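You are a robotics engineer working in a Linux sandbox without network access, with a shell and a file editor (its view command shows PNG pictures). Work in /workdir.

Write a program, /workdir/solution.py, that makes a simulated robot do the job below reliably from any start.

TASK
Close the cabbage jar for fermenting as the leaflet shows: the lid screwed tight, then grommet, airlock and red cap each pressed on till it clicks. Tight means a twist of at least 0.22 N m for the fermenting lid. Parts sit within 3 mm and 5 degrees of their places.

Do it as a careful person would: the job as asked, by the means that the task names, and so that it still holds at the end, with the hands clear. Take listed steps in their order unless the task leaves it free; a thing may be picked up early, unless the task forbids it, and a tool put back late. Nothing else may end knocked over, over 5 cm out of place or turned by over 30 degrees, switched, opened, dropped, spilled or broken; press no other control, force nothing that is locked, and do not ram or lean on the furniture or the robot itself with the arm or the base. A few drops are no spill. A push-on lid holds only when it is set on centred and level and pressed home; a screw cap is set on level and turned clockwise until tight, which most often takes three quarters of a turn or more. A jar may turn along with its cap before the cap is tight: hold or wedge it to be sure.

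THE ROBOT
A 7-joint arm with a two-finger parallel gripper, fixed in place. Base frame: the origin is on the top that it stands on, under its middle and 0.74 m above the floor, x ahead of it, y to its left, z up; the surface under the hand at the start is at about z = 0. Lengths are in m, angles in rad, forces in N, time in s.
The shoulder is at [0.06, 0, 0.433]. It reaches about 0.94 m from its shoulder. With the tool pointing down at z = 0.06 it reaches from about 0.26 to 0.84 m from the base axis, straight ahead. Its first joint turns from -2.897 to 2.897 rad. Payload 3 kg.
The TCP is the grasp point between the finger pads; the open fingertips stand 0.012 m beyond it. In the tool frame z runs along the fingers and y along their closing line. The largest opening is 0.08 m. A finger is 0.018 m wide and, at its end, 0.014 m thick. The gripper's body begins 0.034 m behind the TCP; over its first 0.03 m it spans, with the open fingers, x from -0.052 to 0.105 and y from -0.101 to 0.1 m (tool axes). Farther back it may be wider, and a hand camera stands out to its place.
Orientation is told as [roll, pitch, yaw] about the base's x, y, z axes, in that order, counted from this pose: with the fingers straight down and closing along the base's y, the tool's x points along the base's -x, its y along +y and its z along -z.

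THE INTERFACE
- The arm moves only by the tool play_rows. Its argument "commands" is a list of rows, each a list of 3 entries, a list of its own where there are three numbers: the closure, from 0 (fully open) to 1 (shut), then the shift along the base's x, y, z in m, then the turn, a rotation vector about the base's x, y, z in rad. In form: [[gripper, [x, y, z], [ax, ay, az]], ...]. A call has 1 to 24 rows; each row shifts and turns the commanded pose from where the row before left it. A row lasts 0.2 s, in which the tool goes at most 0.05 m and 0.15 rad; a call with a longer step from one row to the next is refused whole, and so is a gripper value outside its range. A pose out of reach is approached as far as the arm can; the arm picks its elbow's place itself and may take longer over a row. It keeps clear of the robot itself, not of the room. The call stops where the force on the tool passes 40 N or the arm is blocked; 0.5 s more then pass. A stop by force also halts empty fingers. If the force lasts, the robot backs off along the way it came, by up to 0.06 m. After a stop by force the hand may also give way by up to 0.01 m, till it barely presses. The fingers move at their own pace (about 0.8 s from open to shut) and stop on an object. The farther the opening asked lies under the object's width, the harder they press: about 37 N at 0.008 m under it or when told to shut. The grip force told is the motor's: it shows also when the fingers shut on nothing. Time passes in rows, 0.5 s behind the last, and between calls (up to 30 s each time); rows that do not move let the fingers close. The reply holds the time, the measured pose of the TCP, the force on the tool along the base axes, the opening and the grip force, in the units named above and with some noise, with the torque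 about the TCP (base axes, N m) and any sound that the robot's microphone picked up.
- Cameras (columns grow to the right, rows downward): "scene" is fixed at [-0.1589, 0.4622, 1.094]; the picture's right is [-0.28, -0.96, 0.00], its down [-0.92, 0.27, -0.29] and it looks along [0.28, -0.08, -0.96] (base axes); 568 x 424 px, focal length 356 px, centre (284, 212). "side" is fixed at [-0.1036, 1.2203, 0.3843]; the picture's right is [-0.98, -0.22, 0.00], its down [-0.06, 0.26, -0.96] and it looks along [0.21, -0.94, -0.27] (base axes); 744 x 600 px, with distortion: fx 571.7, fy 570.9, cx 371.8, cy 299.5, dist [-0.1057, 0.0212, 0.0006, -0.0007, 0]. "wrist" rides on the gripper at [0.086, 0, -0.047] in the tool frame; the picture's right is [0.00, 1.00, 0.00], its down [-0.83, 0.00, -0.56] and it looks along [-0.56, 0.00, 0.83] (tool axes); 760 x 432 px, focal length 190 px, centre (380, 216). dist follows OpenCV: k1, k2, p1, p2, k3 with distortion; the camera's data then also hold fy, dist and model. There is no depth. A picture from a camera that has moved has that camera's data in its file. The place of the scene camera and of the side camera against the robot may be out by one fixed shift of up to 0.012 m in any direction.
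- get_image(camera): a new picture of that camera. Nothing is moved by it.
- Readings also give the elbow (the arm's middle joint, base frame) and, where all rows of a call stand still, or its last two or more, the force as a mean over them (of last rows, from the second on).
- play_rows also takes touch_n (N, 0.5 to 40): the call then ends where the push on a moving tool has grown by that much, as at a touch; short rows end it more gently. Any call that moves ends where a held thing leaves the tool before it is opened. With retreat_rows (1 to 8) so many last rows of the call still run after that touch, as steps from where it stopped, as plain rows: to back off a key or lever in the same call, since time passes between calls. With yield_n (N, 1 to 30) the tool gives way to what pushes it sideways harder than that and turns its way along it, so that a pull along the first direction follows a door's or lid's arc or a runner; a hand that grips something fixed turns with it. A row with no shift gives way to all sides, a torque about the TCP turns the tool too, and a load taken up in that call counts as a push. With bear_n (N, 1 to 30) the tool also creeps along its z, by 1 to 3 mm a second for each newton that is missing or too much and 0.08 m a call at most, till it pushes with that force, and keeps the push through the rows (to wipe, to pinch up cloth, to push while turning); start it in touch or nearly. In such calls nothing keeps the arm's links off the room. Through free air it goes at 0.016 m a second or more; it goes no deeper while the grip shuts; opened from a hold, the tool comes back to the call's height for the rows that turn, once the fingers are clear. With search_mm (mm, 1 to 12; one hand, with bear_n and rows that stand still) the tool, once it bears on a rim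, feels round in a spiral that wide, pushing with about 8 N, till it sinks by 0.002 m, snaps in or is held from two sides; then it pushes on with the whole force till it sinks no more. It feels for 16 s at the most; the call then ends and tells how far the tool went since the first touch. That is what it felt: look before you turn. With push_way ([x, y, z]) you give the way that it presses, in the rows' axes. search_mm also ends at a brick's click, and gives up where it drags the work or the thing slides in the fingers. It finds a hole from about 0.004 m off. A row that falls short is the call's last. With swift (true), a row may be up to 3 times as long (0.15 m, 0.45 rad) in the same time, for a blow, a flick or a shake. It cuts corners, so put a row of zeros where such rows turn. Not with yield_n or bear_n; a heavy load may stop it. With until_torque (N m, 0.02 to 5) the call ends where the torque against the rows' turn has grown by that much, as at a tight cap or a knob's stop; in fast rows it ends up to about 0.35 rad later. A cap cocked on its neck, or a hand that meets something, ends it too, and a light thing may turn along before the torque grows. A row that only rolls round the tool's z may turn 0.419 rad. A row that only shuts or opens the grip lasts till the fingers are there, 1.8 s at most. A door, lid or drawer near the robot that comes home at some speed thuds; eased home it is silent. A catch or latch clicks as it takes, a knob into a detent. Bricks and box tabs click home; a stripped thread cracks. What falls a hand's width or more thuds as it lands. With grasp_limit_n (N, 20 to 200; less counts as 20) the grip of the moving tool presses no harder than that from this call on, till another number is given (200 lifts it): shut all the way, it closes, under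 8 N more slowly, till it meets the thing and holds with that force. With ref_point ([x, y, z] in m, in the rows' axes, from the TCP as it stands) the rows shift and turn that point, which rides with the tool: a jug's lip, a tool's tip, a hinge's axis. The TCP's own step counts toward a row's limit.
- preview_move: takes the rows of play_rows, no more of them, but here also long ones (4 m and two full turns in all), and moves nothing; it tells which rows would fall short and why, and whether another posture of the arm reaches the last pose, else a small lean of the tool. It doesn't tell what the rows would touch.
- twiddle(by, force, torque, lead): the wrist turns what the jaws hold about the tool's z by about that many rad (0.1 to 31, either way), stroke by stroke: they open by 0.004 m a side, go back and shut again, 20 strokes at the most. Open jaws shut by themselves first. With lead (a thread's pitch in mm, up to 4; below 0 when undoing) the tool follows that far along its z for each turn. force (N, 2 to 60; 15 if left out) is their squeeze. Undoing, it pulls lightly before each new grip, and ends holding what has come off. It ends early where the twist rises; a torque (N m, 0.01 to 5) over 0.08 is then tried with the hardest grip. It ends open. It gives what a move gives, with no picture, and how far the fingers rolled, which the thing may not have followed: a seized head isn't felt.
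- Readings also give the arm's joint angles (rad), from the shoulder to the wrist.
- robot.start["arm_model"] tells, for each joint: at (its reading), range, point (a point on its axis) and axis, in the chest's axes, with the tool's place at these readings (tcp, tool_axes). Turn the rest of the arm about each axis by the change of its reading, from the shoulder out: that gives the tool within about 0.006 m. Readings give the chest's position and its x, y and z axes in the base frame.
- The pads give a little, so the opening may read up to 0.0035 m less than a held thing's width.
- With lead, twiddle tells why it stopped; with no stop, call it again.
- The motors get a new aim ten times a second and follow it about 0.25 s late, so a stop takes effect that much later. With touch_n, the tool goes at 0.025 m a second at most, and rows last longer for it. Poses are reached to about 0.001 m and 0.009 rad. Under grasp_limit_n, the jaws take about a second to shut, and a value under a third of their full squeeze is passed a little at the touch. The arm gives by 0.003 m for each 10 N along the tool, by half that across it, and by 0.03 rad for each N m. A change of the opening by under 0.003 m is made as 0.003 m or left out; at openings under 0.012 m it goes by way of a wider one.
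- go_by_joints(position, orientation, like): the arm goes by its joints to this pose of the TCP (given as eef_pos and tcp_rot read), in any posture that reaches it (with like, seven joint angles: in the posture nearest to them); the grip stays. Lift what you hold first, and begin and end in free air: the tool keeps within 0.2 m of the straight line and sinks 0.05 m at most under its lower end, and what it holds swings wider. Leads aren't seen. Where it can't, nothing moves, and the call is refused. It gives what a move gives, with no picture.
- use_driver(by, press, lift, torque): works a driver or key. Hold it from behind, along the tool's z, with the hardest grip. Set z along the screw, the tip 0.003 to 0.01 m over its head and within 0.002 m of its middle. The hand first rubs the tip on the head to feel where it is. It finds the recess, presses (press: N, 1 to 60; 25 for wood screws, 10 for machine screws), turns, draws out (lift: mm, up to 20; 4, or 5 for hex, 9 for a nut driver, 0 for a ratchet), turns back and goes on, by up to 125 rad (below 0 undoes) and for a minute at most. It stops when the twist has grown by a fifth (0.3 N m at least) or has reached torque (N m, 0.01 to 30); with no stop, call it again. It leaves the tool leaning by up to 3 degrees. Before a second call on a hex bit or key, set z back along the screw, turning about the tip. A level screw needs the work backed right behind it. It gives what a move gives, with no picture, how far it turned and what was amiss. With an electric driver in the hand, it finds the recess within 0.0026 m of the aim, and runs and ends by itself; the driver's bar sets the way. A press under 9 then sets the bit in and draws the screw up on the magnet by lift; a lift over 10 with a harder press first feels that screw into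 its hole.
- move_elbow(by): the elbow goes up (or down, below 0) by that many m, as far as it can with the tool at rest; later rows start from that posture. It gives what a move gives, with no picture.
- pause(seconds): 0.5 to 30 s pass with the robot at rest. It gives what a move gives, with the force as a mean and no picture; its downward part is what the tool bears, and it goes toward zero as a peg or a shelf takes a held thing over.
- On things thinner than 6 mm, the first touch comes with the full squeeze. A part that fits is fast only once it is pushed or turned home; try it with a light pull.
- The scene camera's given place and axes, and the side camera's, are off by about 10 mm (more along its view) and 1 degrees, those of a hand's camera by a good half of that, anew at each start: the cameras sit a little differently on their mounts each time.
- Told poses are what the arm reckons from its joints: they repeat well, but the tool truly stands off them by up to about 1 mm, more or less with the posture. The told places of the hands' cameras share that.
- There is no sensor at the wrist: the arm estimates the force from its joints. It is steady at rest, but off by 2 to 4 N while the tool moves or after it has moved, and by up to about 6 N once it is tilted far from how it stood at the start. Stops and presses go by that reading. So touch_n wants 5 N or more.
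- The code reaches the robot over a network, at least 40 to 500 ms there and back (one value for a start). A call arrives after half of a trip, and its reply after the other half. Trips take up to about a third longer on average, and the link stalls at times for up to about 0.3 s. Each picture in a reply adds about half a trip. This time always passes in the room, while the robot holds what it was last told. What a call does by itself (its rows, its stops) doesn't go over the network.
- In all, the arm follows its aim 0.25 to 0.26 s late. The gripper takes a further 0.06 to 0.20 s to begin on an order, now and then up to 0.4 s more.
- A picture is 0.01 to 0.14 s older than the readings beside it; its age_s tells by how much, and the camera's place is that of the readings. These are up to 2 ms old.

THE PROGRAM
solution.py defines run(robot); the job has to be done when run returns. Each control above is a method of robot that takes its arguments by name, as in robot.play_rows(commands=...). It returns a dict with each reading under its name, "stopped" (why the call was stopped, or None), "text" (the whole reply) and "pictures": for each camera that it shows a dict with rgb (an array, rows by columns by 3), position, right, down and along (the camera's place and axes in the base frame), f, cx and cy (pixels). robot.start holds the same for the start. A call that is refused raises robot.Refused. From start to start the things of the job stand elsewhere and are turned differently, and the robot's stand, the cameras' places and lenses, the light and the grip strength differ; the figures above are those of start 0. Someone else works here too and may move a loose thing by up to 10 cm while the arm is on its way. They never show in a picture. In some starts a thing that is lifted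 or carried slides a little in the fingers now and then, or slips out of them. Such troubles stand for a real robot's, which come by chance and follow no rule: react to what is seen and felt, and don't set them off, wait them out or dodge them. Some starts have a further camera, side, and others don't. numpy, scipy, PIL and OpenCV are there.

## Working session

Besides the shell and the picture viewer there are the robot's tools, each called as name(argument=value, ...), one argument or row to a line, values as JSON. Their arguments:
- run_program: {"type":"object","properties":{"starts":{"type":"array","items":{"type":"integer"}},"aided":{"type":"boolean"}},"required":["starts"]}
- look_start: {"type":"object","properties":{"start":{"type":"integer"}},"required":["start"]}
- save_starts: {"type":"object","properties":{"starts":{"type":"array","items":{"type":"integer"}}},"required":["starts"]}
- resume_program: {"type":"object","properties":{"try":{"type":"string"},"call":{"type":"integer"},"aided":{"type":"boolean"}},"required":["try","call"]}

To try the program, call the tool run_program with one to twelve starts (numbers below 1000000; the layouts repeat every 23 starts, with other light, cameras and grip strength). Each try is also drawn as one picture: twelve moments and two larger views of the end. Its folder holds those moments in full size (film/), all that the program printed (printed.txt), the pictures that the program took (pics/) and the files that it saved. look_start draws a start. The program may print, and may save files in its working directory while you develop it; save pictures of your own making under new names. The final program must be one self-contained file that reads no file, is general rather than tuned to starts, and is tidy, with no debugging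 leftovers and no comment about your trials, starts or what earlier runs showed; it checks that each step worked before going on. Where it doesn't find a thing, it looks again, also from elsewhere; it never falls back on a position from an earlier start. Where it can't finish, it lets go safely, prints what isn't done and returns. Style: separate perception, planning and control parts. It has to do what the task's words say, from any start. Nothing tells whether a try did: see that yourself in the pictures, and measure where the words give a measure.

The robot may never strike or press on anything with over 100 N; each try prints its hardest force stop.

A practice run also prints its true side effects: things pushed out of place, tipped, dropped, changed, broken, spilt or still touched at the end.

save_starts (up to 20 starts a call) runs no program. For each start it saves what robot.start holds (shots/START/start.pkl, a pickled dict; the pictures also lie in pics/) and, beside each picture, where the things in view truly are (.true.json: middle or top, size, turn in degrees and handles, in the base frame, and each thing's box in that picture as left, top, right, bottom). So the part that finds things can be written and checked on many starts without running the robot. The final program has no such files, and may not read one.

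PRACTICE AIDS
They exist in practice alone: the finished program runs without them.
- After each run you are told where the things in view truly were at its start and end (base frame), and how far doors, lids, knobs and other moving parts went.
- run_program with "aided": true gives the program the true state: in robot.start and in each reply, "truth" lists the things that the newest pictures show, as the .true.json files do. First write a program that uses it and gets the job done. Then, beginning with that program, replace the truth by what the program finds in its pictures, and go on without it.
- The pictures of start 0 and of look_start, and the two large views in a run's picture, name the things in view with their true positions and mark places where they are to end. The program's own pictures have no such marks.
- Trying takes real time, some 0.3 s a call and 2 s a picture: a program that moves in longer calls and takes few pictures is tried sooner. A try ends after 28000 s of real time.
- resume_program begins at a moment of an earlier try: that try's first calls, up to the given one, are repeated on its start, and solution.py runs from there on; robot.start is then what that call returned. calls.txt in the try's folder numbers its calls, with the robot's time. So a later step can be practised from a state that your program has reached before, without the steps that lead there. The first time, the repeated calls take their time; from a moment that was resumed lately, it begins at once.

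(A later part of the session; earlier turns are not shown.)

View /workdir/runs/117_start360/film.png

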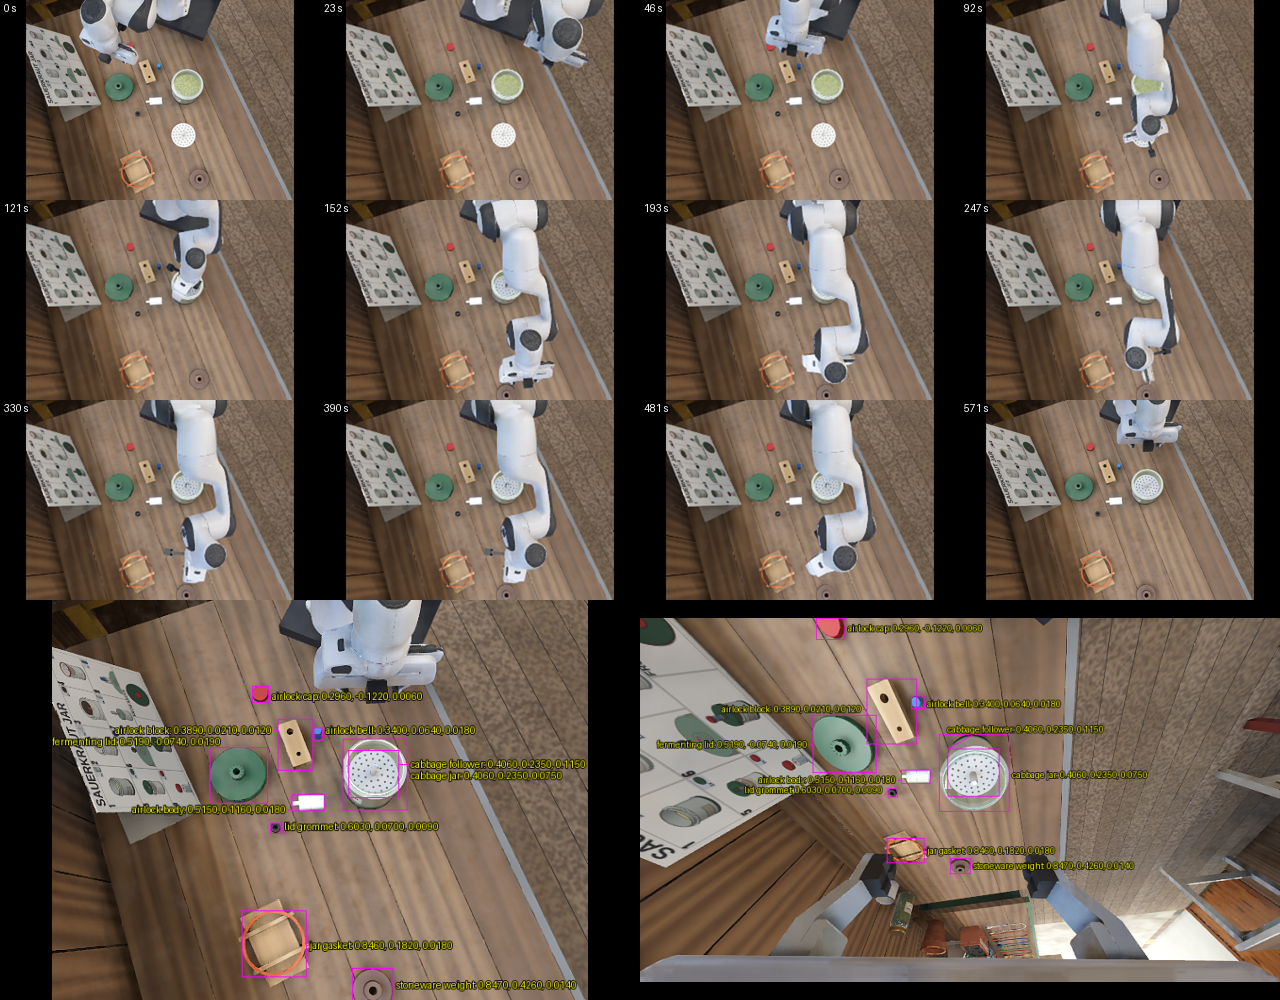

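View /workdir/runs/117_start361/film.png

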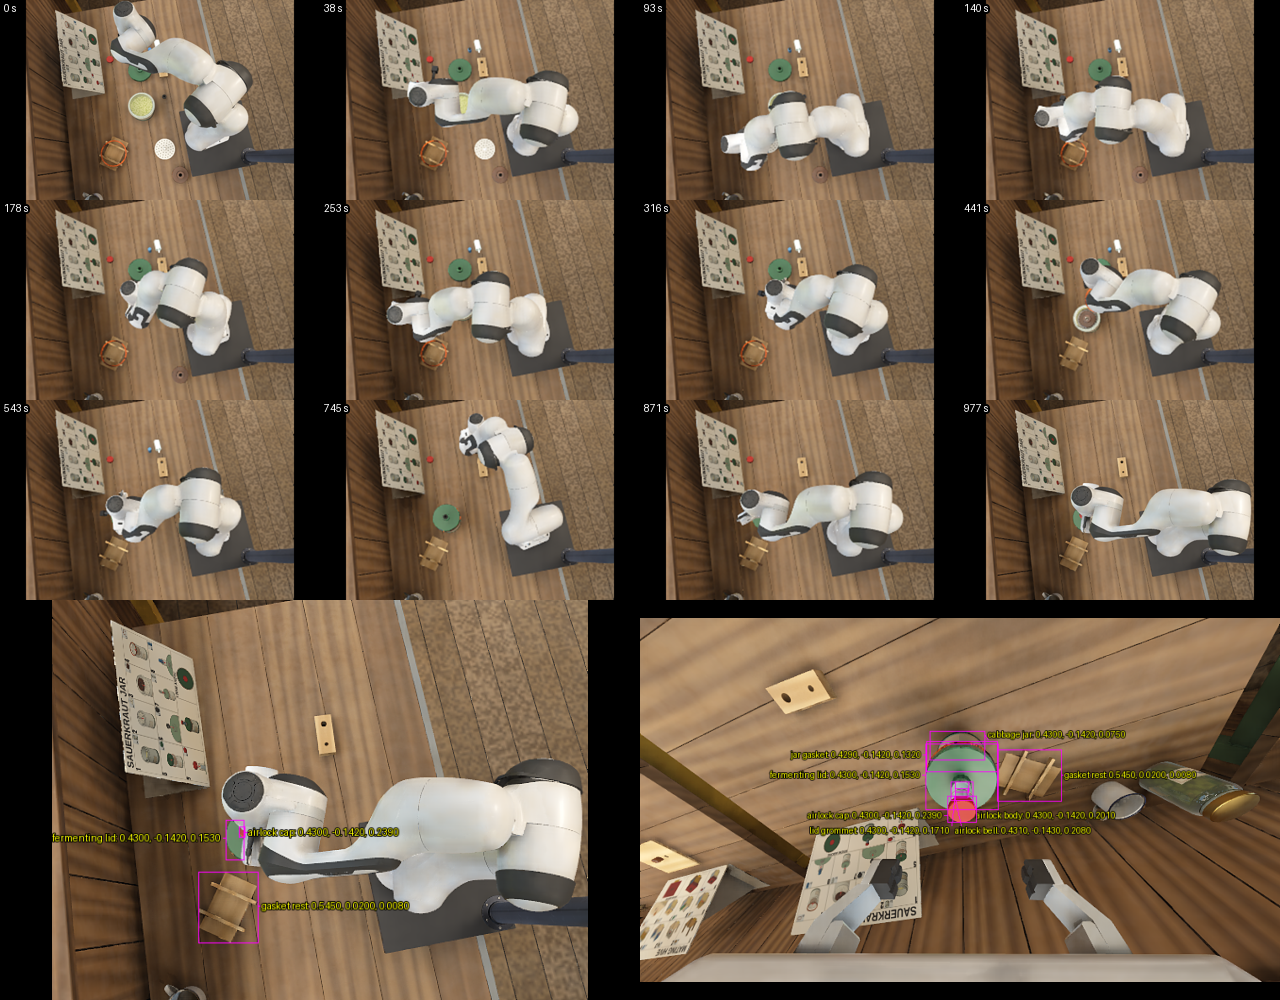

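```bash
cd /workdir; wc -l src/*; cat src/c_tasks.py
```

```text
    98 src/a_geometry.py
   120 src/a_world.py
   120 src/b1_view.py
    92 src/b2_find.py
   147 src/b3_fit.py
   257 src/b4_scene.py
   110 src/c_kin.py
   190 src/c_plan.py
   227 src/c_tasks.py
    55 src/c_views.py
   165 src/d_arm.py
   556 src/e_job.py
  2137 total
@dataclass(frozen=True)
class Handling:
    """How a part is handled."""
    width: float      # across the grip
    squeeze: float    # how far the jaws are asked to go under that; soft and thin parts are held gently
    tips: float       # height of the fingertips over the part's lower end
    rest: float       # height of that end over the table on the jar, before it is screwed or pressed on
    fall: float = 0   # how far above that it is let go, where the fingers cannot follow it

    @property
    def let_go(self):
        return self.rest + self.fall


HANDLING = {
    "follower": Handling(0.0155, 0.02, 0.025, 0.092),
    "weight": Handling(0.040, 0.02, 0.017, 0.0975),
    "gasket": Handling(0.007, 0.02, -0.005, 0.130, fall=0.028),
    "lid": Handling(0.038, 0.02, 0.025, 0.140),
    "grommet": Handling(0.025, 0.007, 0.009, 0.163),
    "airlock": Handling(0.036, 0.003, 0.056, 0.163),
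    "bell": Handling(0.021, 0.003, 0.026, 0.190, fall=0.028),
    "cap": Handling(0.042, 0.003, 0.003, 0.233, fall=0.0025),
}
# The push fits, and the opening with which the fingertips press each of them home.
PRESSED = {"grommet": 0.012, "airlock": 0.022, "cap": 0.0}
GASKET_MIDLINE = 0.0685
FINGERTIP, HALF_FINGER = 0.012, 0.009
SPARE, NARROW_SPARE = 0.020, 0.012
PICK_RISE = 0.07
EASY_COST, DETOUR_COST = 2.0, 1.0


def leaning_tool(position, azimuth, lean=0.0):
    """The tool pointing down, its camera behind it when facing the azimuth; lean swings the fingers forward."""
    return pose(position, rotation(UP * azimuth) @ rotation([0, -lean, 0]) @ TOOL_DOWN)


@dataclass(eq=False)
class Hold:
    """A way to hold a part: the tool's pose in the part's axes and the width between the pads."""
    tool: np.ndarray
    width: float


def holds_from_above(thing, leans):
    """Holds on an upright part by its sides, or on the gasket by its wall."""
    name, holds = thing.name, {}
    tips = max(HANDLING[name].tips, 0.001 - thing.foot[2])
    for lean in np.radians(leans):
        height = tips + 0.006 * np.cos(lean) + HALF_FINGER * abs(np.sin(lean))
        for side in (-GASKET_MIDLINE, GASKET_MIDLINE) if name == "gasket" else (0,):
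            tool = leaning_tool([0, side, height], 0, lean) @ pose(UP * (0.006 - FINGERTIP))
            holds[Hold(tool, HANDLING[name].width)] = 2 * abs(lean)
    return holds


def holds_across(name, leans, shares, depth, skew=0.0):
    """Holds across a lying part, with the fingertips so deep beyond its axis."""
    width = HANDLING[name].width / np.cos(skew) + 2 * HALF_FINGER * abs(np.tan(skew))
    return {Hold(pose(UP * share * length_of(name), rotation([skew, 0, 0]))
                 @ leaning_tool((0, 0, 0), 0, side * lean) @ pose(UP * (depth - FINGERTIP)), width): 2 * abs(skew)
            for lean in np.radians(leans) for share in shares for side in (-1, 1)}


def holds_lengthwise():
    """Holds on the lying airlock by the two ends of its cup, above the stem."""
    _, _, bottom, top = TUBES["airlock"][1]
    return {Hold(pose([-0.020, 0, (bottom + top) / 2], [[0, 0, 1], [side, 0, 0], [0, side, 0]]), top - bottom): 0.5
            for side in (-1, 1)}


def working_holds(thing):
    """Holds, each with a cost, that are exact enough to put a part on the jar."""
    if stands_upright(thing) or thing.name not in ("airlock", "bell"):
        return holds_from_above(thing, [0, -8, 8, -15, 15, -25, 25, -35, 35, -45, 45])
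    depth = min(FINGERTIP, 0.6 * radius_of(thing.name))
    shares = [0.64, 0.74, 0.84] if thing.name == "airlock" else [1.0]
    return holds_across(thing.name, [40, 50, 60, 70, 80, 90], shares, depth)


def resting_pose(thing, hold):
    """How a fetched part is to rest over the origin: upright if it stood, else lying with the hand above it."""
    x, y, _ = hold.tool[:3, 2]
    return pose() if stands_upright(thing) else spun(lying(thing.name, 0), -np.arctan2(y, x))


def release_pose(thing, hold):
    """The cost and pose of letting a part go with the hand clear of the table: as it is to rest, raised or tipped."""
    options = []
    for tip in (0,) if stands_upright(thing) else (0, 0.1, 0.2, 0.3):
        tipped = pose(axes=rotation([0, tip, 0])) @ resting_pose(thing, hold)
        bottom, tool = min(hull_of(Thing(thing.name, tipped))[:, 2].min(), 0), tipped @ hold.tool
        depth = min(bottom, lowest_point(tool, finger_spheres(hold.width)[0]) - 0.001,
                    lowest_point(tool, hand_spheres()) - 0.0025)
        options.append((3 * tip + 300 * (bottom - depth), shifted(tipped, -UP * depth)))
    return min(options, key=lambda option: option[0])


def fetching_holds(thing):
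    """Holds, each with a cost, that only serve to fetch a part from an awkward place."""
    if stands_upright(thing):
        return holds_from_above(thing, range(-55, 56, 5))
    if tilt_of(thing.pose) > 2.1:
        return {hold: release_pose(thing, hold)[0] for hold in holds_across(thing.name, range(110, 166, 5), [0], 0.006)}
    holds = holds_lengthwise() if thing.name == "airlock" else {}
    for skew in np.radians([0, -15, 15, -30, 30]):
        holds |= holds_across(thing.name, [45, 60, 75, 90, 105, 120, 135], [0.45, 0.64, 0.82], 0.005, skew)
    return holds


def moves_with(holds, place, rise, spare=SPARE, roll=0.4):
    """Moves at which a held part has a given place, turned any way about its axis; the hand may roll so far."""
    moves = []
    for angle in ALL_ROUND:
        turned = spun(place, angle)
        for hold, cost in holds.items():
            tool = turned @ hold.tool
            if tool[2, 2] < 0.2 and abs(tool[2, 1]) < roll:
                moves.append(Move(tool, min(hold.width + spare, 0.08), rise, cost + 3 * abs(tool[2, 1]), hold))
    return moves


def stacked_before(name):
    return ["jar"] + ORDER[:ORDER.index(name)]


def place_on_jar(things, name, height):
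    """A part upright at a height over the jar."""
    return Thing(name, pose([*things["jar"].foot[:2], height]))


def is_down(thing):
    """Whether a part is level and as low as it gets when it rests in its place."""
    highest = HANDLING[thing.name].rest + (0.008 if thing.name in INSIDE else 0.004)
    return tilt_of(thing.pose) < 0.14 and SEAT[thing.name] - 0.010 < thing.foot[2] < highest


def hover_height(name):
    """The height from which a held part is aimed a last time at its place on the jar."""
    top = max(SEAT.get(below, 0) + length_of(below) for below in stacked_before(name))
    return max(top + 0.008, HANDLING[name].let_go + 0.011)


def plan_settings(planner, name, holds):
    """Ranked moves that bring a held part to its place on the jar; the gasket, which may droop, comes in high."""
    placed = place_on_jar(planner.things, name, HANDLING[name].let_go)
    rise = hover_height(name) + (0.055 if name == "gasket" else 0.014) - placed.foot[2]
    moves = moves_with(holds, placed.pose, rise, roll=0.7)
    return planner.supposing(placed).rank(moves, stacked_before(name) + [name])


def onward_costs(planner, thing):
    """What the setting on the jar costs with each working hold that allows one."""
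    return {move.hold: move.cost for move in reversed(plan_settings(planner, thing.name, working_holds(thing)))}


def plan_grips(planner, thing, fetched):
    """Ranked grips on a part, and whether they lead straight to the jar rather than to a free spot."""
    direct = planner.rank(moves_with(onward_costs(planner, thing), thing.pose, PICK_RISE), [thing.name])
    if direct and (fetched or direct[0].cost < EASY_COST):
        return direct, True
    moves = moves_with(fetching_holds(thing), thing.pose, PICK_RISE, NARROW_SPARE)
    fetching = planner.rank(moves, [thing.name])
    if not fetching or fetching[0].cost > 2 * EASY_COST:
        moves += [replace(move, rise=0.01, back=PICK_RISE, cost=move.cost + 0.5) for move in moves]
        fetching = planner.rank(moves, [thing.name], swing=True)
    if direct and (not fetching or direct[0].cost < fetching[0].cost + DETOUR_COST):
        return direct, True
    return fetching, False


def plan_drag(planner, thing):
    """Ranked moves that set the shut fingertips on a part's near edge, and the way from there toward easy reach."""
    outward = (thing.middle - planner.arm.shoulder) * (1, 1, 0)
    way = unit(EASY_REACH * unit(outward) - outward)
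    _, radius, _, top = max(TUBES[thing.name], key=lambda tube: tube[1])
    spot = thing.foot + way * max(radius - 0.007, 0) + UP * top
    tools = [leaning_tool(spot, azimuth, lean) @ pose([-HALF_FINGER * np.sign(lean), 0, -FINGERTIP])
             for azimuth in ALL_ROUND for lean in np.radians(np.arange(-50, 51, 10))]
    return planner.rank([Move(tool, 0.0, 0.02) for tool in tools], [thing.name], swing=True), way


def plan_lift(planner, tool, opening, held):
    """Tool poses that lift a part: straight up, or with a step aside where something overhangs it."""
    def column(aside):
        return np.array([shifted(tool, aside + UP * rise) for rise in np.linspace(0.025, PICK_RISE, 7)])

    straight = column(0)
    if planner.carry_room(straight, opening, held).min() > 0.002:
        return [straight[-1]]
    best = max(map(column, circle(0.03, 0, 16)), key=lambda tools: planner.carry_room(tools, opening, held).min())
    return [straight[0], best[0], best[-1]]


def free_spots(planner, thing, known_table):
    """Roomy points in easy reach, between points that are known to be on the table."""
    outline = cv2.convexHull(np.array(known_table)[:, :2].astype(np.float32))
    points = Grid((0.3, 0), 0.6, 0.02).points(0).reshape(-1, 3)
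    points = points[[cv2.pointPolygonTest(outline, (float(x), float(y)), False) > 0 for x, y, _ in points]]
    low = planner.distance(points + UP * 0.01) - np.hypot(*(hull_of(thing) - thing.middle)[:, :2].T).max()
    reach = np.linalg.norm((points - planner.arm.shoulder)[:, :2], axis=1)
    high = planner.distance(points + UP * 0.1)
    worth = np.minimum(low, 0.04) + np.minimum(high, 0.14) - 0.25 * np.abs(reach - EASY_REACH)
    spots = []
    for index in np.argsort(-worth):
        if low[index] > 0.012 and all(np.linalg.norm(points[index] - spot) > 0.06 for spot in spots):
            spots.append(points[index])
    return spots[:8]


def plan_set_down(planner, thing, hold, known_table):
    """Ranked moves that set a fetched part down where it is easily taken anew."""
    rested = Thing(thing.name, resting_pose(thing, hold))
    onward, release, found = onward_costs(planner, rested), release_pose(thing, hold)[1], []
    for spot in free_spots(planner, rested, known_table):
        places = [pose(spot, rotation(UP * angle)) @ release for angle in np.radians(np.arange(0, 360, 20))]
        moves = [Move(place @ hold.tool, min(hold.width + NARROW_SPARE, 0.08), PICK_RISE) for place in places]
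        for move in planner.rank(moves, [thing.name])[:3 if stands_upright(thing) else None]:
            there = Thing(thing.name, move.tool @ inverse(release @ hold.tool) @ rested.pose)
            regrips = planner.supposing(there).rank(moves_with(onward, there.pose, PICK_RISE), [thing.name])
            found.append(replace(move, cost=move.cost + (regrips[0].cost if regrips else 10 * EASY_COST)))
        if found and min(move.cost for move in found) < EASY_COST / 2:
            break
    return sorted(found, key=lambda move: move.cost)
```

```bash
cd /workdir; cat src/e_job.py
```

```text
# =============================================================================
# The job
# =============================================================================

class Workplace:
    """The arm, its camera and what they have found on the table."""

    def __init__(self, robot):
        self.arm = Arm(robot)
        self.camera = Camera(robot.start["pictures"]["wrist"], self.arm.tool)
        self.things = {}
        self.planner = Planner(Kinematics(robot.start), self.things)
        self.known_table = []
        self.held = None

    @property
    def load(self):
        """The held part where it is now."""
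        return Thing(self.held.name, self.arm.tool @ self.held.pose)

    def hold(self, thing):
        """Books a part as held where it is now."""
        self.held = Thing(thing.name, inverse(self.arm.tool) @ thing.pose)

    def present_hold(self):
        return Hold(inverse(self.held.pose), self.arm.opening)

    def release(self):
        """Books the held part as resting where it is now."""
        if self.held:
            self.things[self.held.name], self.held = self.load, None

    def go(self, moves):
        """Travels to the entry of the best move that the arm agrees to, and returns that move."""
        for variant, index in enumerate((0, 1, 3, 7, 15, 31) if moves else ()):
            move = moves[index % len(moves)]
            if self.held is None:
                self.arm.open_to(move.opening)
            path = self.planner.route(self.arm.joints, move.entry_joints, self.arm.opening, self.held, variant % 3)
            if path and all(self._follow(posture) for posture in path):
                self.arm.settle(move.entry, within=0.001)
                return move
        raise Setback("the arm finds no way there")

    def _follow(self, posture):
        """Goes straight to a posture in hops of about a radian; one that is refused is made longer or shorter."""
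        start, done = self.arm.joints, 0
        hops = np.ceil(np.abs(posture - start).max() - 0.003)
        while done < hops:
            for done in np.minimum(done + np.array([1, 1.35, 0.5, 1.7]), hops):
                joints = start + (posture - start) * done / hops
                if self.arm.swing(joints, self.planner.arm.forward(joints)[0]):
                    break
            else:
                return False
        return True

    def look(self):
        return View(self.camera, self.arm.picture(), self.arm.opening)

    def look_from(self, stations):
        """A view from each station that the arm gets to."""
        views = []
        for moves in stations:
            with suppress(Setback):
                self.go(moves)
                views.append(self.look())
        if not views:
            raise Setback("the arm gets to no place to look from")
        return views

    def look_at(self, point, height, yaws):
        return self.look_from(plan_close_views(self.planner, point, height, yaws, 0.08))

    def around(self, *names):
        """What may hide the named things from the camera."""
        things = list(self.things.values()) + ([self.load] if self.held else [])
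        return [thing for thing in things if thing.name not in names + ("wall",)]

    def survey(self):
        """Finds everything on the table, looking from further places until nothing is missing."""
        views = self.look_from(plan_panorama(self.planner, bearing_of(self.arm.tool[:3, 3]), 0.08))
        self.things.update(sketch_table(views))
        feet = [thing.foot for thing in self.things.values() if thing.name in TUBES]
        bearing = bearing_of(np.mean(feet, axis=0)) if feet else 0.0
        for aside in (0, -0.6, 0.6):
            views += self.look_from(plan_overview(self.planner, bearing + aside, 0.08))
            if calibrate(views):
                found = read_table(views)
                self.things.clear()
                self.things.update(found)
                if found.keys() >= LOOKS.keys():
                    break
        if "jar" not in self.things or self.things["jar"].doubt:
            raise Setback("the jar is not found")
        self.known_table = [thing.foot for thing in self.things.values() if thing.name != "wall"]


class Job:
    """Puts the parts on the jar one by one, and retries a step that went wrong."""

    ATTEMPTS = 8

    def __init__(self, robot):
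        self.place = Workplace(robot)
        self.arm, self.things, self.planner = self.place.arm, self.place.things, self.place.planner
        self.done = []
        self.pick = None    # the move with which the held part was taken
        self.rested = None  # the held part as it rested then
        self.taken = None   # the held part as it sat in the hand at first
        self.patience = 0   # how many more setbacks its hold is worth
        self.rigour = 1.0   # how much of the usual agreement a picture must show
        self.pad_offsets = [0.0]  # where along the closing line hard parts were seen to be centred

    def assemble(self, name):
        """Brings one part to its place and makes it fast."""
        self.rigour = 1.0
        for attempt in range(self.ATTEMPTS):
            try:
                if attempt:
                    self.recover(name)
                if self.is_loose_under(name):
                    self.mend_under(name)
                if not self.is_in_place(name):
                    self.fetch(name)
                    self.set_on_jar(name)
                    self.inspect(name)
                self.make_fast(name)
                self.done.append(name)
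                return
            except Setback as setback:
                print(f"{name}: {setback}")
        raise Setback(f"the {name} did not get to its place")

    def is_in_place(self, name):
        """Whether a part was last seen level and centred on the jar, and low enough."""
        thing = self.things.get(name)
        return bool(thing) and is_down(thing) and distance_aside(thing, place_on_jar(self.things, name, 0)) < 0.006

    def unseen(self, complaint):
        """A setback by sight; dull pictures may be all that is wrong, so the next ones have to show less."""
        self.rigour *= 0.6
        return Setback(complaint)

    # --- taking a part ---

    def fetch(self, name):
        """Gets a part into the hand in a hold that suits the jar, by way of a free spot if need be."""
        fetched = False
        for _ in range(4):
            if self.place.held:
                return
            if name not in self.things:
                raise Setback("it is not in sight")
            grips, direct = plan_grips(self.planner, self.things[name], fetched)
            if not grips and stands_upright(self.things[name]):
                self.drag_nearer(name)
                continue
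            self.patience = 1 if direct else 0
            self.take(name, grips)
            if self.place.held and not direct:
                self.set_down()
                self.find_again(name, self.things[name].middle)
                fetched = True
        if not self.place.held:
            raise Setback("no hold on it suits the jar")

    def drag_nearer(self, name):
        """Draws a part that the fingers cannot get round over the table with their tips."""
        moves, way = plan_drag(self.planner, self.things[name])
        move = self.place.go(moves)
        if self.arm.feel_down(shifted(move.tool, -UP * 0.004)):
            self.arm.play([(0.004 * way, np.zeros(3))] * 15, bear_n=10, push_way=[0, 0, -1])
        self.arm.line(shifted(self.arm.tool, UP * 0.04 + 0.01 * way), step=0.005)
        self.find_again(name, self.things[name].middle + 0.05 * way)

    def take(self, name, grips):
        """Grips a part and lifts it, unless it is seen from close by to lie the other way round."""
        self.pick = move = self.place.go(grips)
        planned, seen = self.things[name], self.confirm_rest(name)
        if planned.axis @ seen.axis < 0:
            return
        self.reach_for(seen.pose @ inverse(planned.pose) @ move.tool @ pose([0, -np.median(self.pad_offsets), 0]))
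        self.arm.grip(move.hold.width, HANDLING[name].squeeze)
        self.place.hold(squared_up(self.things.pop(name), self.arm.tool))
        self.rested, self.taken = self.place.load, self.place.held
        self.check_grip()
        if name in ("follower", "weight", "lid"):
            self.pad_offsets.append(self.place.held.foot[1])
        for goal in plan_lift(self.planner, self.arm.tool, self.arm.opening, self.place.held):
            if self.arm.line(goal, step=0.005):
                raise Setback("it does not come up")

    def reach_for(self, goal):
        """Brings the open fingers to a grip; if they touch just short of it, they stay a little higher."""
        self.planner.bumps.append(goal)
        self.arm.settle(shifted(goal, self.pick.way_out), within=0.001)
        if not self.arm.line(goal, step=0.004, touch_n=8):
            self.arm.settle(goal)
        elif self.arm.is_at(goal, 0.0045, 0.1):
            self.arm.lift(0.003)
        else:
            raise Setback("the hand met something on its way down")
        self.planner.bumps.pop()

    def confirm_rest(self, name):
        """Measures anew where a part rests, which must be about where it was seen last."""
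        view, rivals, others = self.place.look(), rivals_of(self.things[name]), self.place.around(name)
        if is_measurable(view, rivals[0], others):
            thing, confirmed = best_fit([view], rivals, freedom_at_rest(rivals[0]), others, 0.005)
            if confirmed < 0.3 * self.rigour or min(distance_aside(thing, rival) for rival in rivals) > 0.008:
                raise self.unseen("it is not where it was")
            self.things[name] = thing
        return self.things[name]

    def check_grip(self):
        """Feels whether the fingers have shut on the part, and measures how they have shifted it where it rests."""
        view, load, others = self.view_load()
        if is_measurable(view, load, others) and not hides_its_distance(self.arm.tool, load):
            seen, confirmed = best_fit([view], [load], freedom_at_rest(load) / 3, others, 0.006)
            if confirmed > 0.3:
                self.rested = seen
                self.place.hold(seen)

    def check_hold(self):
        """Measures how the carried part sits between the fingers; returns the view."""
        view, load, others = self.view_load()
        if is_measurable(view, load, others):
            tool = self.arm.tool
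            seen, confirmed = best_fit([view], [load], freedom_in_hand(tool, load), others, 0.006)
            if confirmed < 0.5:
                starts = [load, replace(load, pose=tool @ self.taken.pose)] + rivals_in_hand(tool, load)
                seen, confirmed = best_fit([view], starts, freedom_in_hand(tool, load), others, 0.006)
            if confirmed < 0.25 * self.rigour:
                raise self.unseen("it is not seen between the fingers")
            self.place.hold(seen)
        return view

    def view_load(self):
        """A view of the held part, that part as it should look, and what may hide it."""
        view, load = self.place.look(), self.place.load
        if not self.arm.grips(HANDLING[load.name].width):
            raise Setback("it is not in the hand")
        return view, as_gripped(load, self.arm.tool, self.arm.opening), self.place.around(load.name)

    def set_down(self):
        """Sets the held part down as it rested before: on a free spot, or else where it came from."""
        hold = self.place.present_hold()
        move = self.place.go(plan_set_down(self.planner, self.rested, hold, self.place.known_table) or [self.pick])
        with suppress(Setback):
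            self.check_hold()
        slid = move.tool @ (inverse(hold.tool) - self.place.held.pose)
        self.arm.feel_down(shifted(move.tool, UP * (slid[2, 3] - 0.002)))
        self.let_go(move.rise)

    def let_go(self, rise):
        self.place.release()
        self.arm.open_to(self.arm.opening + NARROW_SPARE)
        self.arm.lift(rise)

    # --- putting it on the jar ---

    def set_on_jar(self, name):
        """Carries the held part over its place, aims it by sight, lowers it and lets go."""
        for _ in range(3):
            move = self.place.go(plan_settings(self.planner, name, {self.place.present_hold(): 0.0}))
            self.sight(name)
            if tilt_of(self.place.load.pose) < 0.07:
                break
        self.arm.settle(self.aim(name, HANDLING[name].let_go + move.rise), within=0.001)
        if self.arm.line(self.aim(name, hover_height(name)), step=0.003, touch_n=7):
            raise Setback("it met something above the jar")
        self.sight(name)
        if HANDLING[name].fall:
            self.lower_over_rim(name)
        else:
            self.lower_to_rest(name)
        self.let_go(move.rise)

    def lower_to_rest(self, name):
        """Lowers the held part by touch; if it meets a rim, a light push and then a search guide it in."""
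        level = HANDLING[name].rest
        self.arm.settle(self.aim(name, hover_height(name)))
        if not self.arm.feel_down(self.aim(name, level - 0.006)):
            raise Setback("it found nothing to rest on")
        for search in ({}, {"search_mm": 4}):
            if self.place.load.foot[2] > level + 0.004:
                self.arm.hold(5, bear_n=7, push_way=[0, 0, -1], **search)
        if self.place.load.foot[2] > level + 0.004:
            raise Setback("it caught on an edge")

    def lower_over_rim(self, name):
        """Lowers the held part to where it is let go; if it meets a rim, it tries again a little to one side."""
        level = HANDLING[name].let_go
        for aside in [np.zeros(3), *circle(0.0015, 0, 6)]:
            self.arm.settle(shifted(self.aim(name, hover_height(name)), aside))
            touched = self.arm.feel_down(shifted(self.aim(name, level), aside))
            if not touched or self.place.load.foot[2] < level + 0.002:
                return
            self.arm.lift(0.005)
        raise Setback("it caught on an edge")

    def sight(self, name):
        """Measures the held part and the jar under it in one picture."""
        if not self.confirm_stack([self.check_hold()], name, 0.2 * self.rigour):
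            raise self.unseen("the jar is not where it was")

    def confirm_stack(self, views, name, least):
        """Measures anew where the jar stands, by the topmost things on it that fit tightly; tells if it is there."""
        stack = stacked_before(name)
        marks = ["airlock"] if "airlock" in stack else [mark for mark in ("lid", "grommet") if mark in stack] or ["jar"]
        fitted, confirmed = fit(views, [self.things[mark] for mark in marks], SLIDING / 4,
                                self.place.around(*marks), 0.003, jointly=True)
        shift = fitted[0].foot - self.things[marks[0]].foot
        if np.fmax.reduce(confirmed) < least or np.linalg.norm(shift) > 0.006:
            return False
        self.shift_stack(name, shift)
        return True

    def shift_stack(self, name, shift):
        """Books the jar and all that is on it before the named part as shifted over the table."""
        for below in stacked_before(name):
            self.things[below] = Thing(below, shifted(self.things[below].pose, shift * (1, 1, 0)))

    def aim(self, name, height):
        """The tool pose, next to the present one, that has the held part upright over its place."""
        load = self.place.load
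        levelled = turn_onto(load.axis, UP) if tilt_of(load.pose) > 0.025 else np.eye(3)
        target = pose(place_on_jar(self.things, name, height).foot, levelled @ load.pose[:3, :3])
        return target @ inverse(self.place.held.pose)

    def inspect(self, name):
        """Checks that a part that was let go has come to rest in its place."""
        self.find_on_jar(self.look_at_jar(name), name)
        if not self.is_in_place(name):
            raise Setback("it does not sit right")

    def look_at_jar(self, name):
        height = max(HANDLING[name].rest + length_of(name), 0.15) + 0.06
        return self.place.look_at(self.things["jar"].foot, height, (-60, 60))

    def find_on_jar(self, views, name):
        """Finds a part about its place on the jar; a lid that is down hides the jar, and so tells where that is."""
        self.things.pop(name, None)
        thing = find_near(views, place_on_jar(self.things, name, HANDLING[name].rest), self.place.around(name))
        if thing:
            self.things[name] = right_way_round(views, thing) if name in HOLLOW and not is_down(thing) else thing
            if name == "lid" and is_down(thing):
                self.shift_stack(name, thing.foot - self.things["jar"].foot)

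    # --- making it fast ---

    def make_fast(self, name):
        """Screws, presses or nudges a part that rests on the jar into its final place."""
        if name == "lid":
            self.screw_lid()
        self.things[name] = place_on_jar(self.things, name, SEAT[name])
        self.press_home(name)
        if name == "bell":
            self.centre_bell()

    def screw_lid(self):
        """Turns the lid until it is felt all the way down, and then by short turns until the twist has risen.

        Long turns on a lid that is already tight would drag the jar about.
        """
        handling = HANDLING["lid"]
        move = self.place.go(plan_over(self.planner, self.things["lid"], handling.tips, handling.width + SPARE))
        self.feel_lid(move.tool)
        rises = 0
        for _ in range(4):
            rises += self.arm.twist(2 * np.pi)
            gap = self.feel_lid(move.tool)
            if gap < 0.0021 or rises == 2:
                break
        if gap > 0.004:
            if rises:
                self.arm.twist(-2 * np.pi)
            raise Setback("it has stopped too high")
        rises += self.arm.twist(0.5)
        if not rises and not any(self.arm.twist(0.5, squeeze) for squeeze in (25, 30, 35)):
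            raise Setback("it does not get tight")
        self.arm.lift(0.03)

    def feel_lid(self, grip):
        """Touches the lid beside its knob, backs off to where it is turned, and tells how far it is over its seat."""
        if not self.arm.feel_down(shifted(self.arm.tool, UP * (grip[2, 3] - 0.014 - self.arm.tool[2, 3]))):
            raise Setback("the fingers do not find it")
        gap = self.arm.tool[2, 3] - FINGERTIP - TUBES["lid"][0][3] - SEAT["lid"]
        self.arm.lift(0.003)
        return gap

    def press_home(self, name):
        """Presses on the topmost push fit until each one so far has clicked in and none has come out again."""
        fits = [part for part in stacked_before(name) + [name] if part in PRESSED]
        for attempt in range(4):
            if self.arm.catches >= len(fits):
                return
            if self.is_loose_under(name):
                raise Setback("a catch under it has come out")
            top = self.things[fits[-1]]
            if attempt:
                self.reseat(top)
            move = self.place.go(plan_over(self.planner, top, length_of(top.name), PRESSED[top.name]))
            self.arm.settle(shifted(move.tool, UP * 0.012))
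            touched = self.arm.feel_down(shifted(move.tool, -UP * 0.004))
            if self.arm.tool[2, 3] > move.tool[2, 3] + 0.006:
                raise Setback("it stands too high")
            if touched and self.arm.catches < len(fits) and not self.is_loose_under(name):
                self.arm.press(30)
            self.arm.lift(0.03)
        if self.arm.catches < len(fits):
            raise Setback("it did not click")

    def reseat(self, thing):
        """Lifts a part a little and sets it back, so that a catch that has come out can take again."""
        handling = HANDLING[thing.name]
        move = self.place.go(plan_over(self.planner, thing, handling.tips + 0.002, handling.width + NARROW_SPARE))
        if self.arm.line(move.tool, step=0.003, touch_n=7):
            raise Setback("the hand met something on its way down")
        self.arm.grip(handling.width, handling.squeeze)
        self.arm.line(shifted(self.arm.tool, UP * 0.005), step=0.001)
        self.arm.feel_down(shifted(move.tool, UP * 0.001))
        self.let_go(move.rise)

    def centre_bell(self):
        """Draws a bell that has landed to one side back to the middle with a fingertip, which also levels it."""
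        opening, bell_top = 0.03, UP * length_of("bell")
        for tolerance in (0.0016, 0.0018, 0.002, 0.0023, 0.0026):
            self.place.go(plan_view_down(self.planner, self.things["bell"].foot + bell_top,
                                         self.place.camera.mount[:3, 3], opening))
            view = self.place.look()
            if not self.confirm_stack([view], "cap", 0.2 * self.rigour):
                raise self.unseen("the jar is not where it was")
            top = self.things["bell"].foot + bell_top
            aside = bell_aside(view, top)
            if np.linalg.norm(aside) < tolerance:
                return
            move = self.place.go(plan_fingertip(self.planner, top + aside / 2, opening))
            if self.arm.feel_down(shifted(move.tool, -UP * 0.003)) and self.arm.is_at(move.tool, 0.005, 0.1):
                self.arm.line(shifted(self.arm.tool, -UP * 0.0008))
                self.arm.line(shifted(self.arm.tool, -aside), step=0.0005)
            self.arm.lift(move.rise)
        print("bell: it may still hang a little to one side")

    def is_loose_under(self, name):
        """Whether the last part is due while a catch under it is out; once that part is on, no other one takes."""
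        return name == ORDER[-1] and self.arm.catches < len(PRESSED) - 1

    def mend_under(self, name):
        """Clears a part away from the jar, and presses home what has come loose there."""
        part = self.things.get(name)
        if part and distance_aside(part, self.things["jar"]) < radius_of("jar"):
            self.take(name, plan_grips(self.planner, part, fetched=True)[0])
        if self.place.held:
            self.set_down()
            self.find_again(name, self.things[name].middle)
        self.make_fast(stacked_before(name)[-1])

    # --- after a setback ---

    def recover(self, name):
        """Draws the hand back and finds the jar and the part anew; a part that troubles twice is taken anew."""
        self.draw_back()
        self.patience -= 1
        if self.place.held and self.patience < 0:
            self.set_down()
        near = self.things[name].middle if name in self.things else self.arm.tool[:3, 3]
        at_jar = np.linalg.norm((near - self.things["jar"].foot)[:2]) < 0.09
        views = self.look_at_jar(name)
        if not self.confirm_stack(views, name, 0.3) and not self.find_jar_again(name, views):
            self.rigour = 1.0
        if not self.place.held:
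            self.things.pop(name, None)
            if at_jar:
                self.find_on_jar(views, name)
            if name not in self.things:
                self.find_again(name, near)

    def draw_back(self):
        """Frees an empty hand, or keeps hold of a part, and rises."""
        if self.place.held and not self.arm.grips(HANDLING[self.place.held.name].width):
            self.place.release()
        if not self.place.held:
            self.arm.open_to(self.arm.opening + NARROW_SPARE)
        self.arm.lift(np.clip(0.36 - self.arm.tool[2, 3], 0, 0.05))

    def find_jar_again(self, name, views):
        """Looks for a moved jar by the plainest thing on it, if need be from higher up; tells if it is found."""
        stack = stacked_before(name) + [name] * (self.place.held is None)
        foot, others = self.things["jar"].foot, self.place.around(*stack)
        for yaws in ((), (-100, -30, 30, 100)):
            views = self.place.look_at(foot, 0.36, yaws) if yaws else views
            for mark in [mark for mark in ("lid", "gasket", "weight", "jar") if mark in stack]:
                stance = [pose(UP * SEAT.get(mark, 0))], SLIDING_AND_SINKING
                found = find(views, mark, Grid(foot, 0.2, 0.003), others, [stance])
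                if found:
                    self.shift_stack(name, found.foot - foot)
                    return True
        return False

    def find_again(self, name, near):
        """Looks for a part from above and then from close by, first around a point and then wherever it may be."""
        self.things.pop(name, None)
        for spot in self.likely_spots(name, near):
            with suppress(Setback):
                views = self.place.look_at(spot, max(spot[2] + 0.1, 0.22), (-80, 0, 80))
                rough = find_fallen(views, name, Grid(spot, 0.17, 0.002), self.things.values())
                if rough:
                    self.things[name] = rough
                    self.look_closer(rough)
            if name in self.things:
                return

    def look_closer(self, rough):
        """Measures a part from close by, and finds out which way round a cap or bell is."""
        name = rough.name
        stations = plan_close_views(self.planner, rough.middle, rough.middle[2] + radius_of(name) + 0.05,
                                    (-80, 0, 80), 0.08)
        if name in HOLLOW and abs(rough.axis[2]) < 0.7:
            stations.append(plan_end_view(self.planner, rough, 0.08))
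        views = self.place.look_from(stations)
        grid = Grid(rough.middle, length_of(name) + radius_of(name) + 0.02, 0.001)
        thing = find_fallen(views, name, grid, self.things.values()) or rough
        self.things[name] = right_way_round(views, thing) if name in HOLLOW else thing

    def likely_spots(self, name, near):
        yield near
        views = self.place.look_from(plan_panorama(self.planner, bearing_of(near), 0.08))
        for thing, _ in locate(views, name, stances_of(name)[-1 if name == "gasket" else 0][0], WHOLE_TABLE,
                               self.place.around(), 3):
            yield thing.middle

    def withdraw(self):
        """Leaves the hand empty and clear of everything."""
        with suppress(Setback):
            self.draw_back()
            if self.place.held:
                self.set_down()
        with suppress(Setback):
            if self.place.held:
                self.arm.feel_down(shifted(self.arm.tool, -UP * self.arm.tool[2, 3]))
                self.let_go(PICK_RISE)
            self.place.go(plan_view(self.planner, bearing_of(self.arm.tool[:3, 3]), 0.4, 0.38, 0, 0, 0.08))


def run(robot):
    job = Job(robot)
    try:
        job.place.survey()
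        for name in ORDER:
            job.assemble(name)
        print("The jar is closed.")
    except Exception as trouble:  # whatever went wrong, the hand has to end empty and clear
        print(f"Stopped: {trouble}. Not done: {', '.join(name for name in ORDER if name not in job.done)}.")
    job.withdraw()
```

```bash
cd /workdir; head -3 runs/117_start361/calls.txt; awk '{print}' runs/117_start361/calls.txt | sed -n 150,300p | cut -c1-170; ls runs/117_start361/pics | head -80 | tr '\n' ' '
```

```text
1 2.1 s go_by_joints
2 3.1 s play_rows
3 3.2 s get_image
150 249.6 s play_rows
151 249.7 s get_image
152 251.3 s go_by_joints
153 252.8 s go_by_joints
154 253.8 s play_rows
155 253.9 s get_image
156 259.8 s go_by_joints
157 261.5 s go_by_joints
158 263.3 s go_by_joints
159 264.3 s play_rows
160 264.4 s get_image
161 265.9 s go_by_joints
162 267.4 s go_by_joints
163 268.4 s play_rows
164 268.5 s get_image
165 270.0 s go_by_joints
166 271.6 s go_by_joints
167 272.6 s play_rows
168 272.7 s get_image
169 279.1 s play_rows
170 281.1 s go_by_joints
171 283.1 s go_by_joints
172 284.2 s play_rows
173 284.2 s get_image
174 288.6 s play_rows
175 289.8 s play_rows
176 290.8 s play_rows
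177 291.8 s play_rows
178 291.9 s get_image
179 295.6 s play_rows
180 296.9 s go_by_joints
181 298.7 s go_by_joints
182 299.7 s play_rows
183 299.8 s get_image
184 300.9 s play_rows
185 301.7 s play_rows
186 303.3 s play_rows
187 304.3 s play_rows
188 304.4 s get_image
189 305.5 s play_rows
190 309.9 s play_rows
191 311.4 s play_rows
192 312.4 s play_rows
193 316.0 s play_rows
194 317.7 s play_rows
195 319.8 s go_by_joints
196 321.9 s go_by_joints
197 324.0 s go_by_joints
198 326.1 s go_by_joints
199 327.1 s play_rows
200 327.2 s get_image
201 328.9 s go_by_joints
202 330.7 s go_by_joints
203 331.6 s play_rows
204 331.7 s get_image
205 334.6 s play_rows
206 336.7 s go_by_joints
207 337.7 s play_rows
208 337.8 s get_image
209 342.1 s play_rows
210 342.9 s play_rows
211 343.7 s play_rows
212 344.5 s play_rows
213 345.3 s play_rows
214 346.5 s play_rows
215 347.5 s play_rows
216 348.5 s play_rows
217 348.6 s get_image
218 352.3 s play_rows
219 353.5 s go_by_joints
220 355.5 s go_by_joints
221 356.4 s play_rows
222 356.5 s get_image
223 358.9 s play_rows
224 363.3 s play_rows
225 364.3 s play_rows
226 364.4 s get_image
227 366.6 s play_rows
228 369.3 s play_rows
229 370.5 s play_rows
230 373.9 s play_rows
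231 375.4 s play_rows
232 377.1 s go_by_joints
233 378.7 s go_by_joints
234 379.7 s play_rows
235 379.8 s get_image
236 381.6 s go_by_joints
237 383.3 s go_by_joints
238 384.2 s play_rows
239 384.3 s get_image
240 389.0 s play_rows
241 390.9 s go_by_joints
242 392.6 s go_by_joints
243 393.6 s play_rows
244 393.7 s get_image
245 395.5 s go_by_joints
246 397.2 s go_by_joints
247 398.2 s play_rows
248 398.2 s get_image
249 403.7 s play_rows
250 405.5 s go_by_joints
251 407.2 s go_by_joints
252 409.0 s go_by_joints
253 409.9 s play_rows
254 410.0 s get_image
255 410.9 s play_rows
256 411.7 s play_rows
257 415.9 s play_rows
258 416.7 s play_rows
259 417.5 s play_rows
260 418.3 s play_rows
261 419.1 s play_rows
262 424.7 s play_rows
263 425.6 s play_rows
264 426.6 s play_rows
265 426.7 s get_image
266 430.4 s play_rows
267 432.2 s go_by_joints
268 434.0 s go_by_joints
269 435.7 s go_by_joints
270 436.7 s play_rows
271 436.8 s get_image
272 440.9 s play_rows
273 442.8 s go_by_joints
274 444.6 s go_by_joints
275 445.7 s go_by_joints
276 446.7 s play_rows
277 447.0 s get_image
278 448.1 s go_by_joints
279 449.9 s go_by_joints
280 451.6 s go_by_joints
281 452.6 s go_by_joints
282 453.6 s play_rows
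283 453.6 s get_image
284 455.5 s go_by_joints
285 457.3 s go_by_joints
286 459.1 s go_by_joints
287 460.9 s go_by_joints
288 461.6 s play_rows
289 462.6 s play_rows
290 462.7 s get_image
291 464.3 s go_by_joints
292 465.8 s go_by_joints
293 466.8 s play_rows
294 466.8 s get_image
295 468.8 s go_by_joints
296 469.9 s play_rows
297 470.0 s get_image
298 471.6 s go_by_joints
299 473.1 s go_by_joints
300 474.1 s play_rows
000_scene.json 000_scene.png 000_side.json 000_side.png 000_wrist.json 000_wrist.png 003_wrist.json 003_wrist.png 007_wrist.json 007_wrist.png 010_wrist.json 010_wrist.png 014_wrist.json 014_wrist.png 017_wrist.json 017_wrist.png 024_wrist.json 024_wrist.png 027_wrist.json 027_wrist.png 031_wrist.json 031_wrist.png 034_wrist.json 034_wrist.png 038_wrist.json 038_wrist.png 042_wrist.json 042_wrist.png 047_wrist.json 047_wrist.png 057_wrist.json 057_wrist.png 063_wrist.json 063_wrist.png 074_wrist.json 074_wrist.png 079_wrist.json 079_wrist.png 084_wrist.json 084_wrist.png 090_wrist.json 090_wrist.png 094_wrist.json 094_wrist.png 099_wrist.json 099_wrist.png 105_wrist.json 105_wrist.png 111_wrist.json 111_wrist.png 118_wrist.json 118_wrist.png 121_wrist.json 121_wrist.png 135_wrist.json 135_wrist.png 139_wrist.json 139_wrist.png 146_wrist.json 146_wrist.png 153_wrist.json 153_wrist.png 158_wrist.json 158_wrist.png 172_wrist.json 172_wrist.png 176_wrist.json 176_wrist.png 181_wrist.json 181_wrist.png 186_wrist.json 186_wrist.png 191_wrist.json 191_wrist.png 195_wrist.json 195_wrist.png 201_wrist.json 201_wrist.png 206_wrist.json 206_wrist.png 
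```

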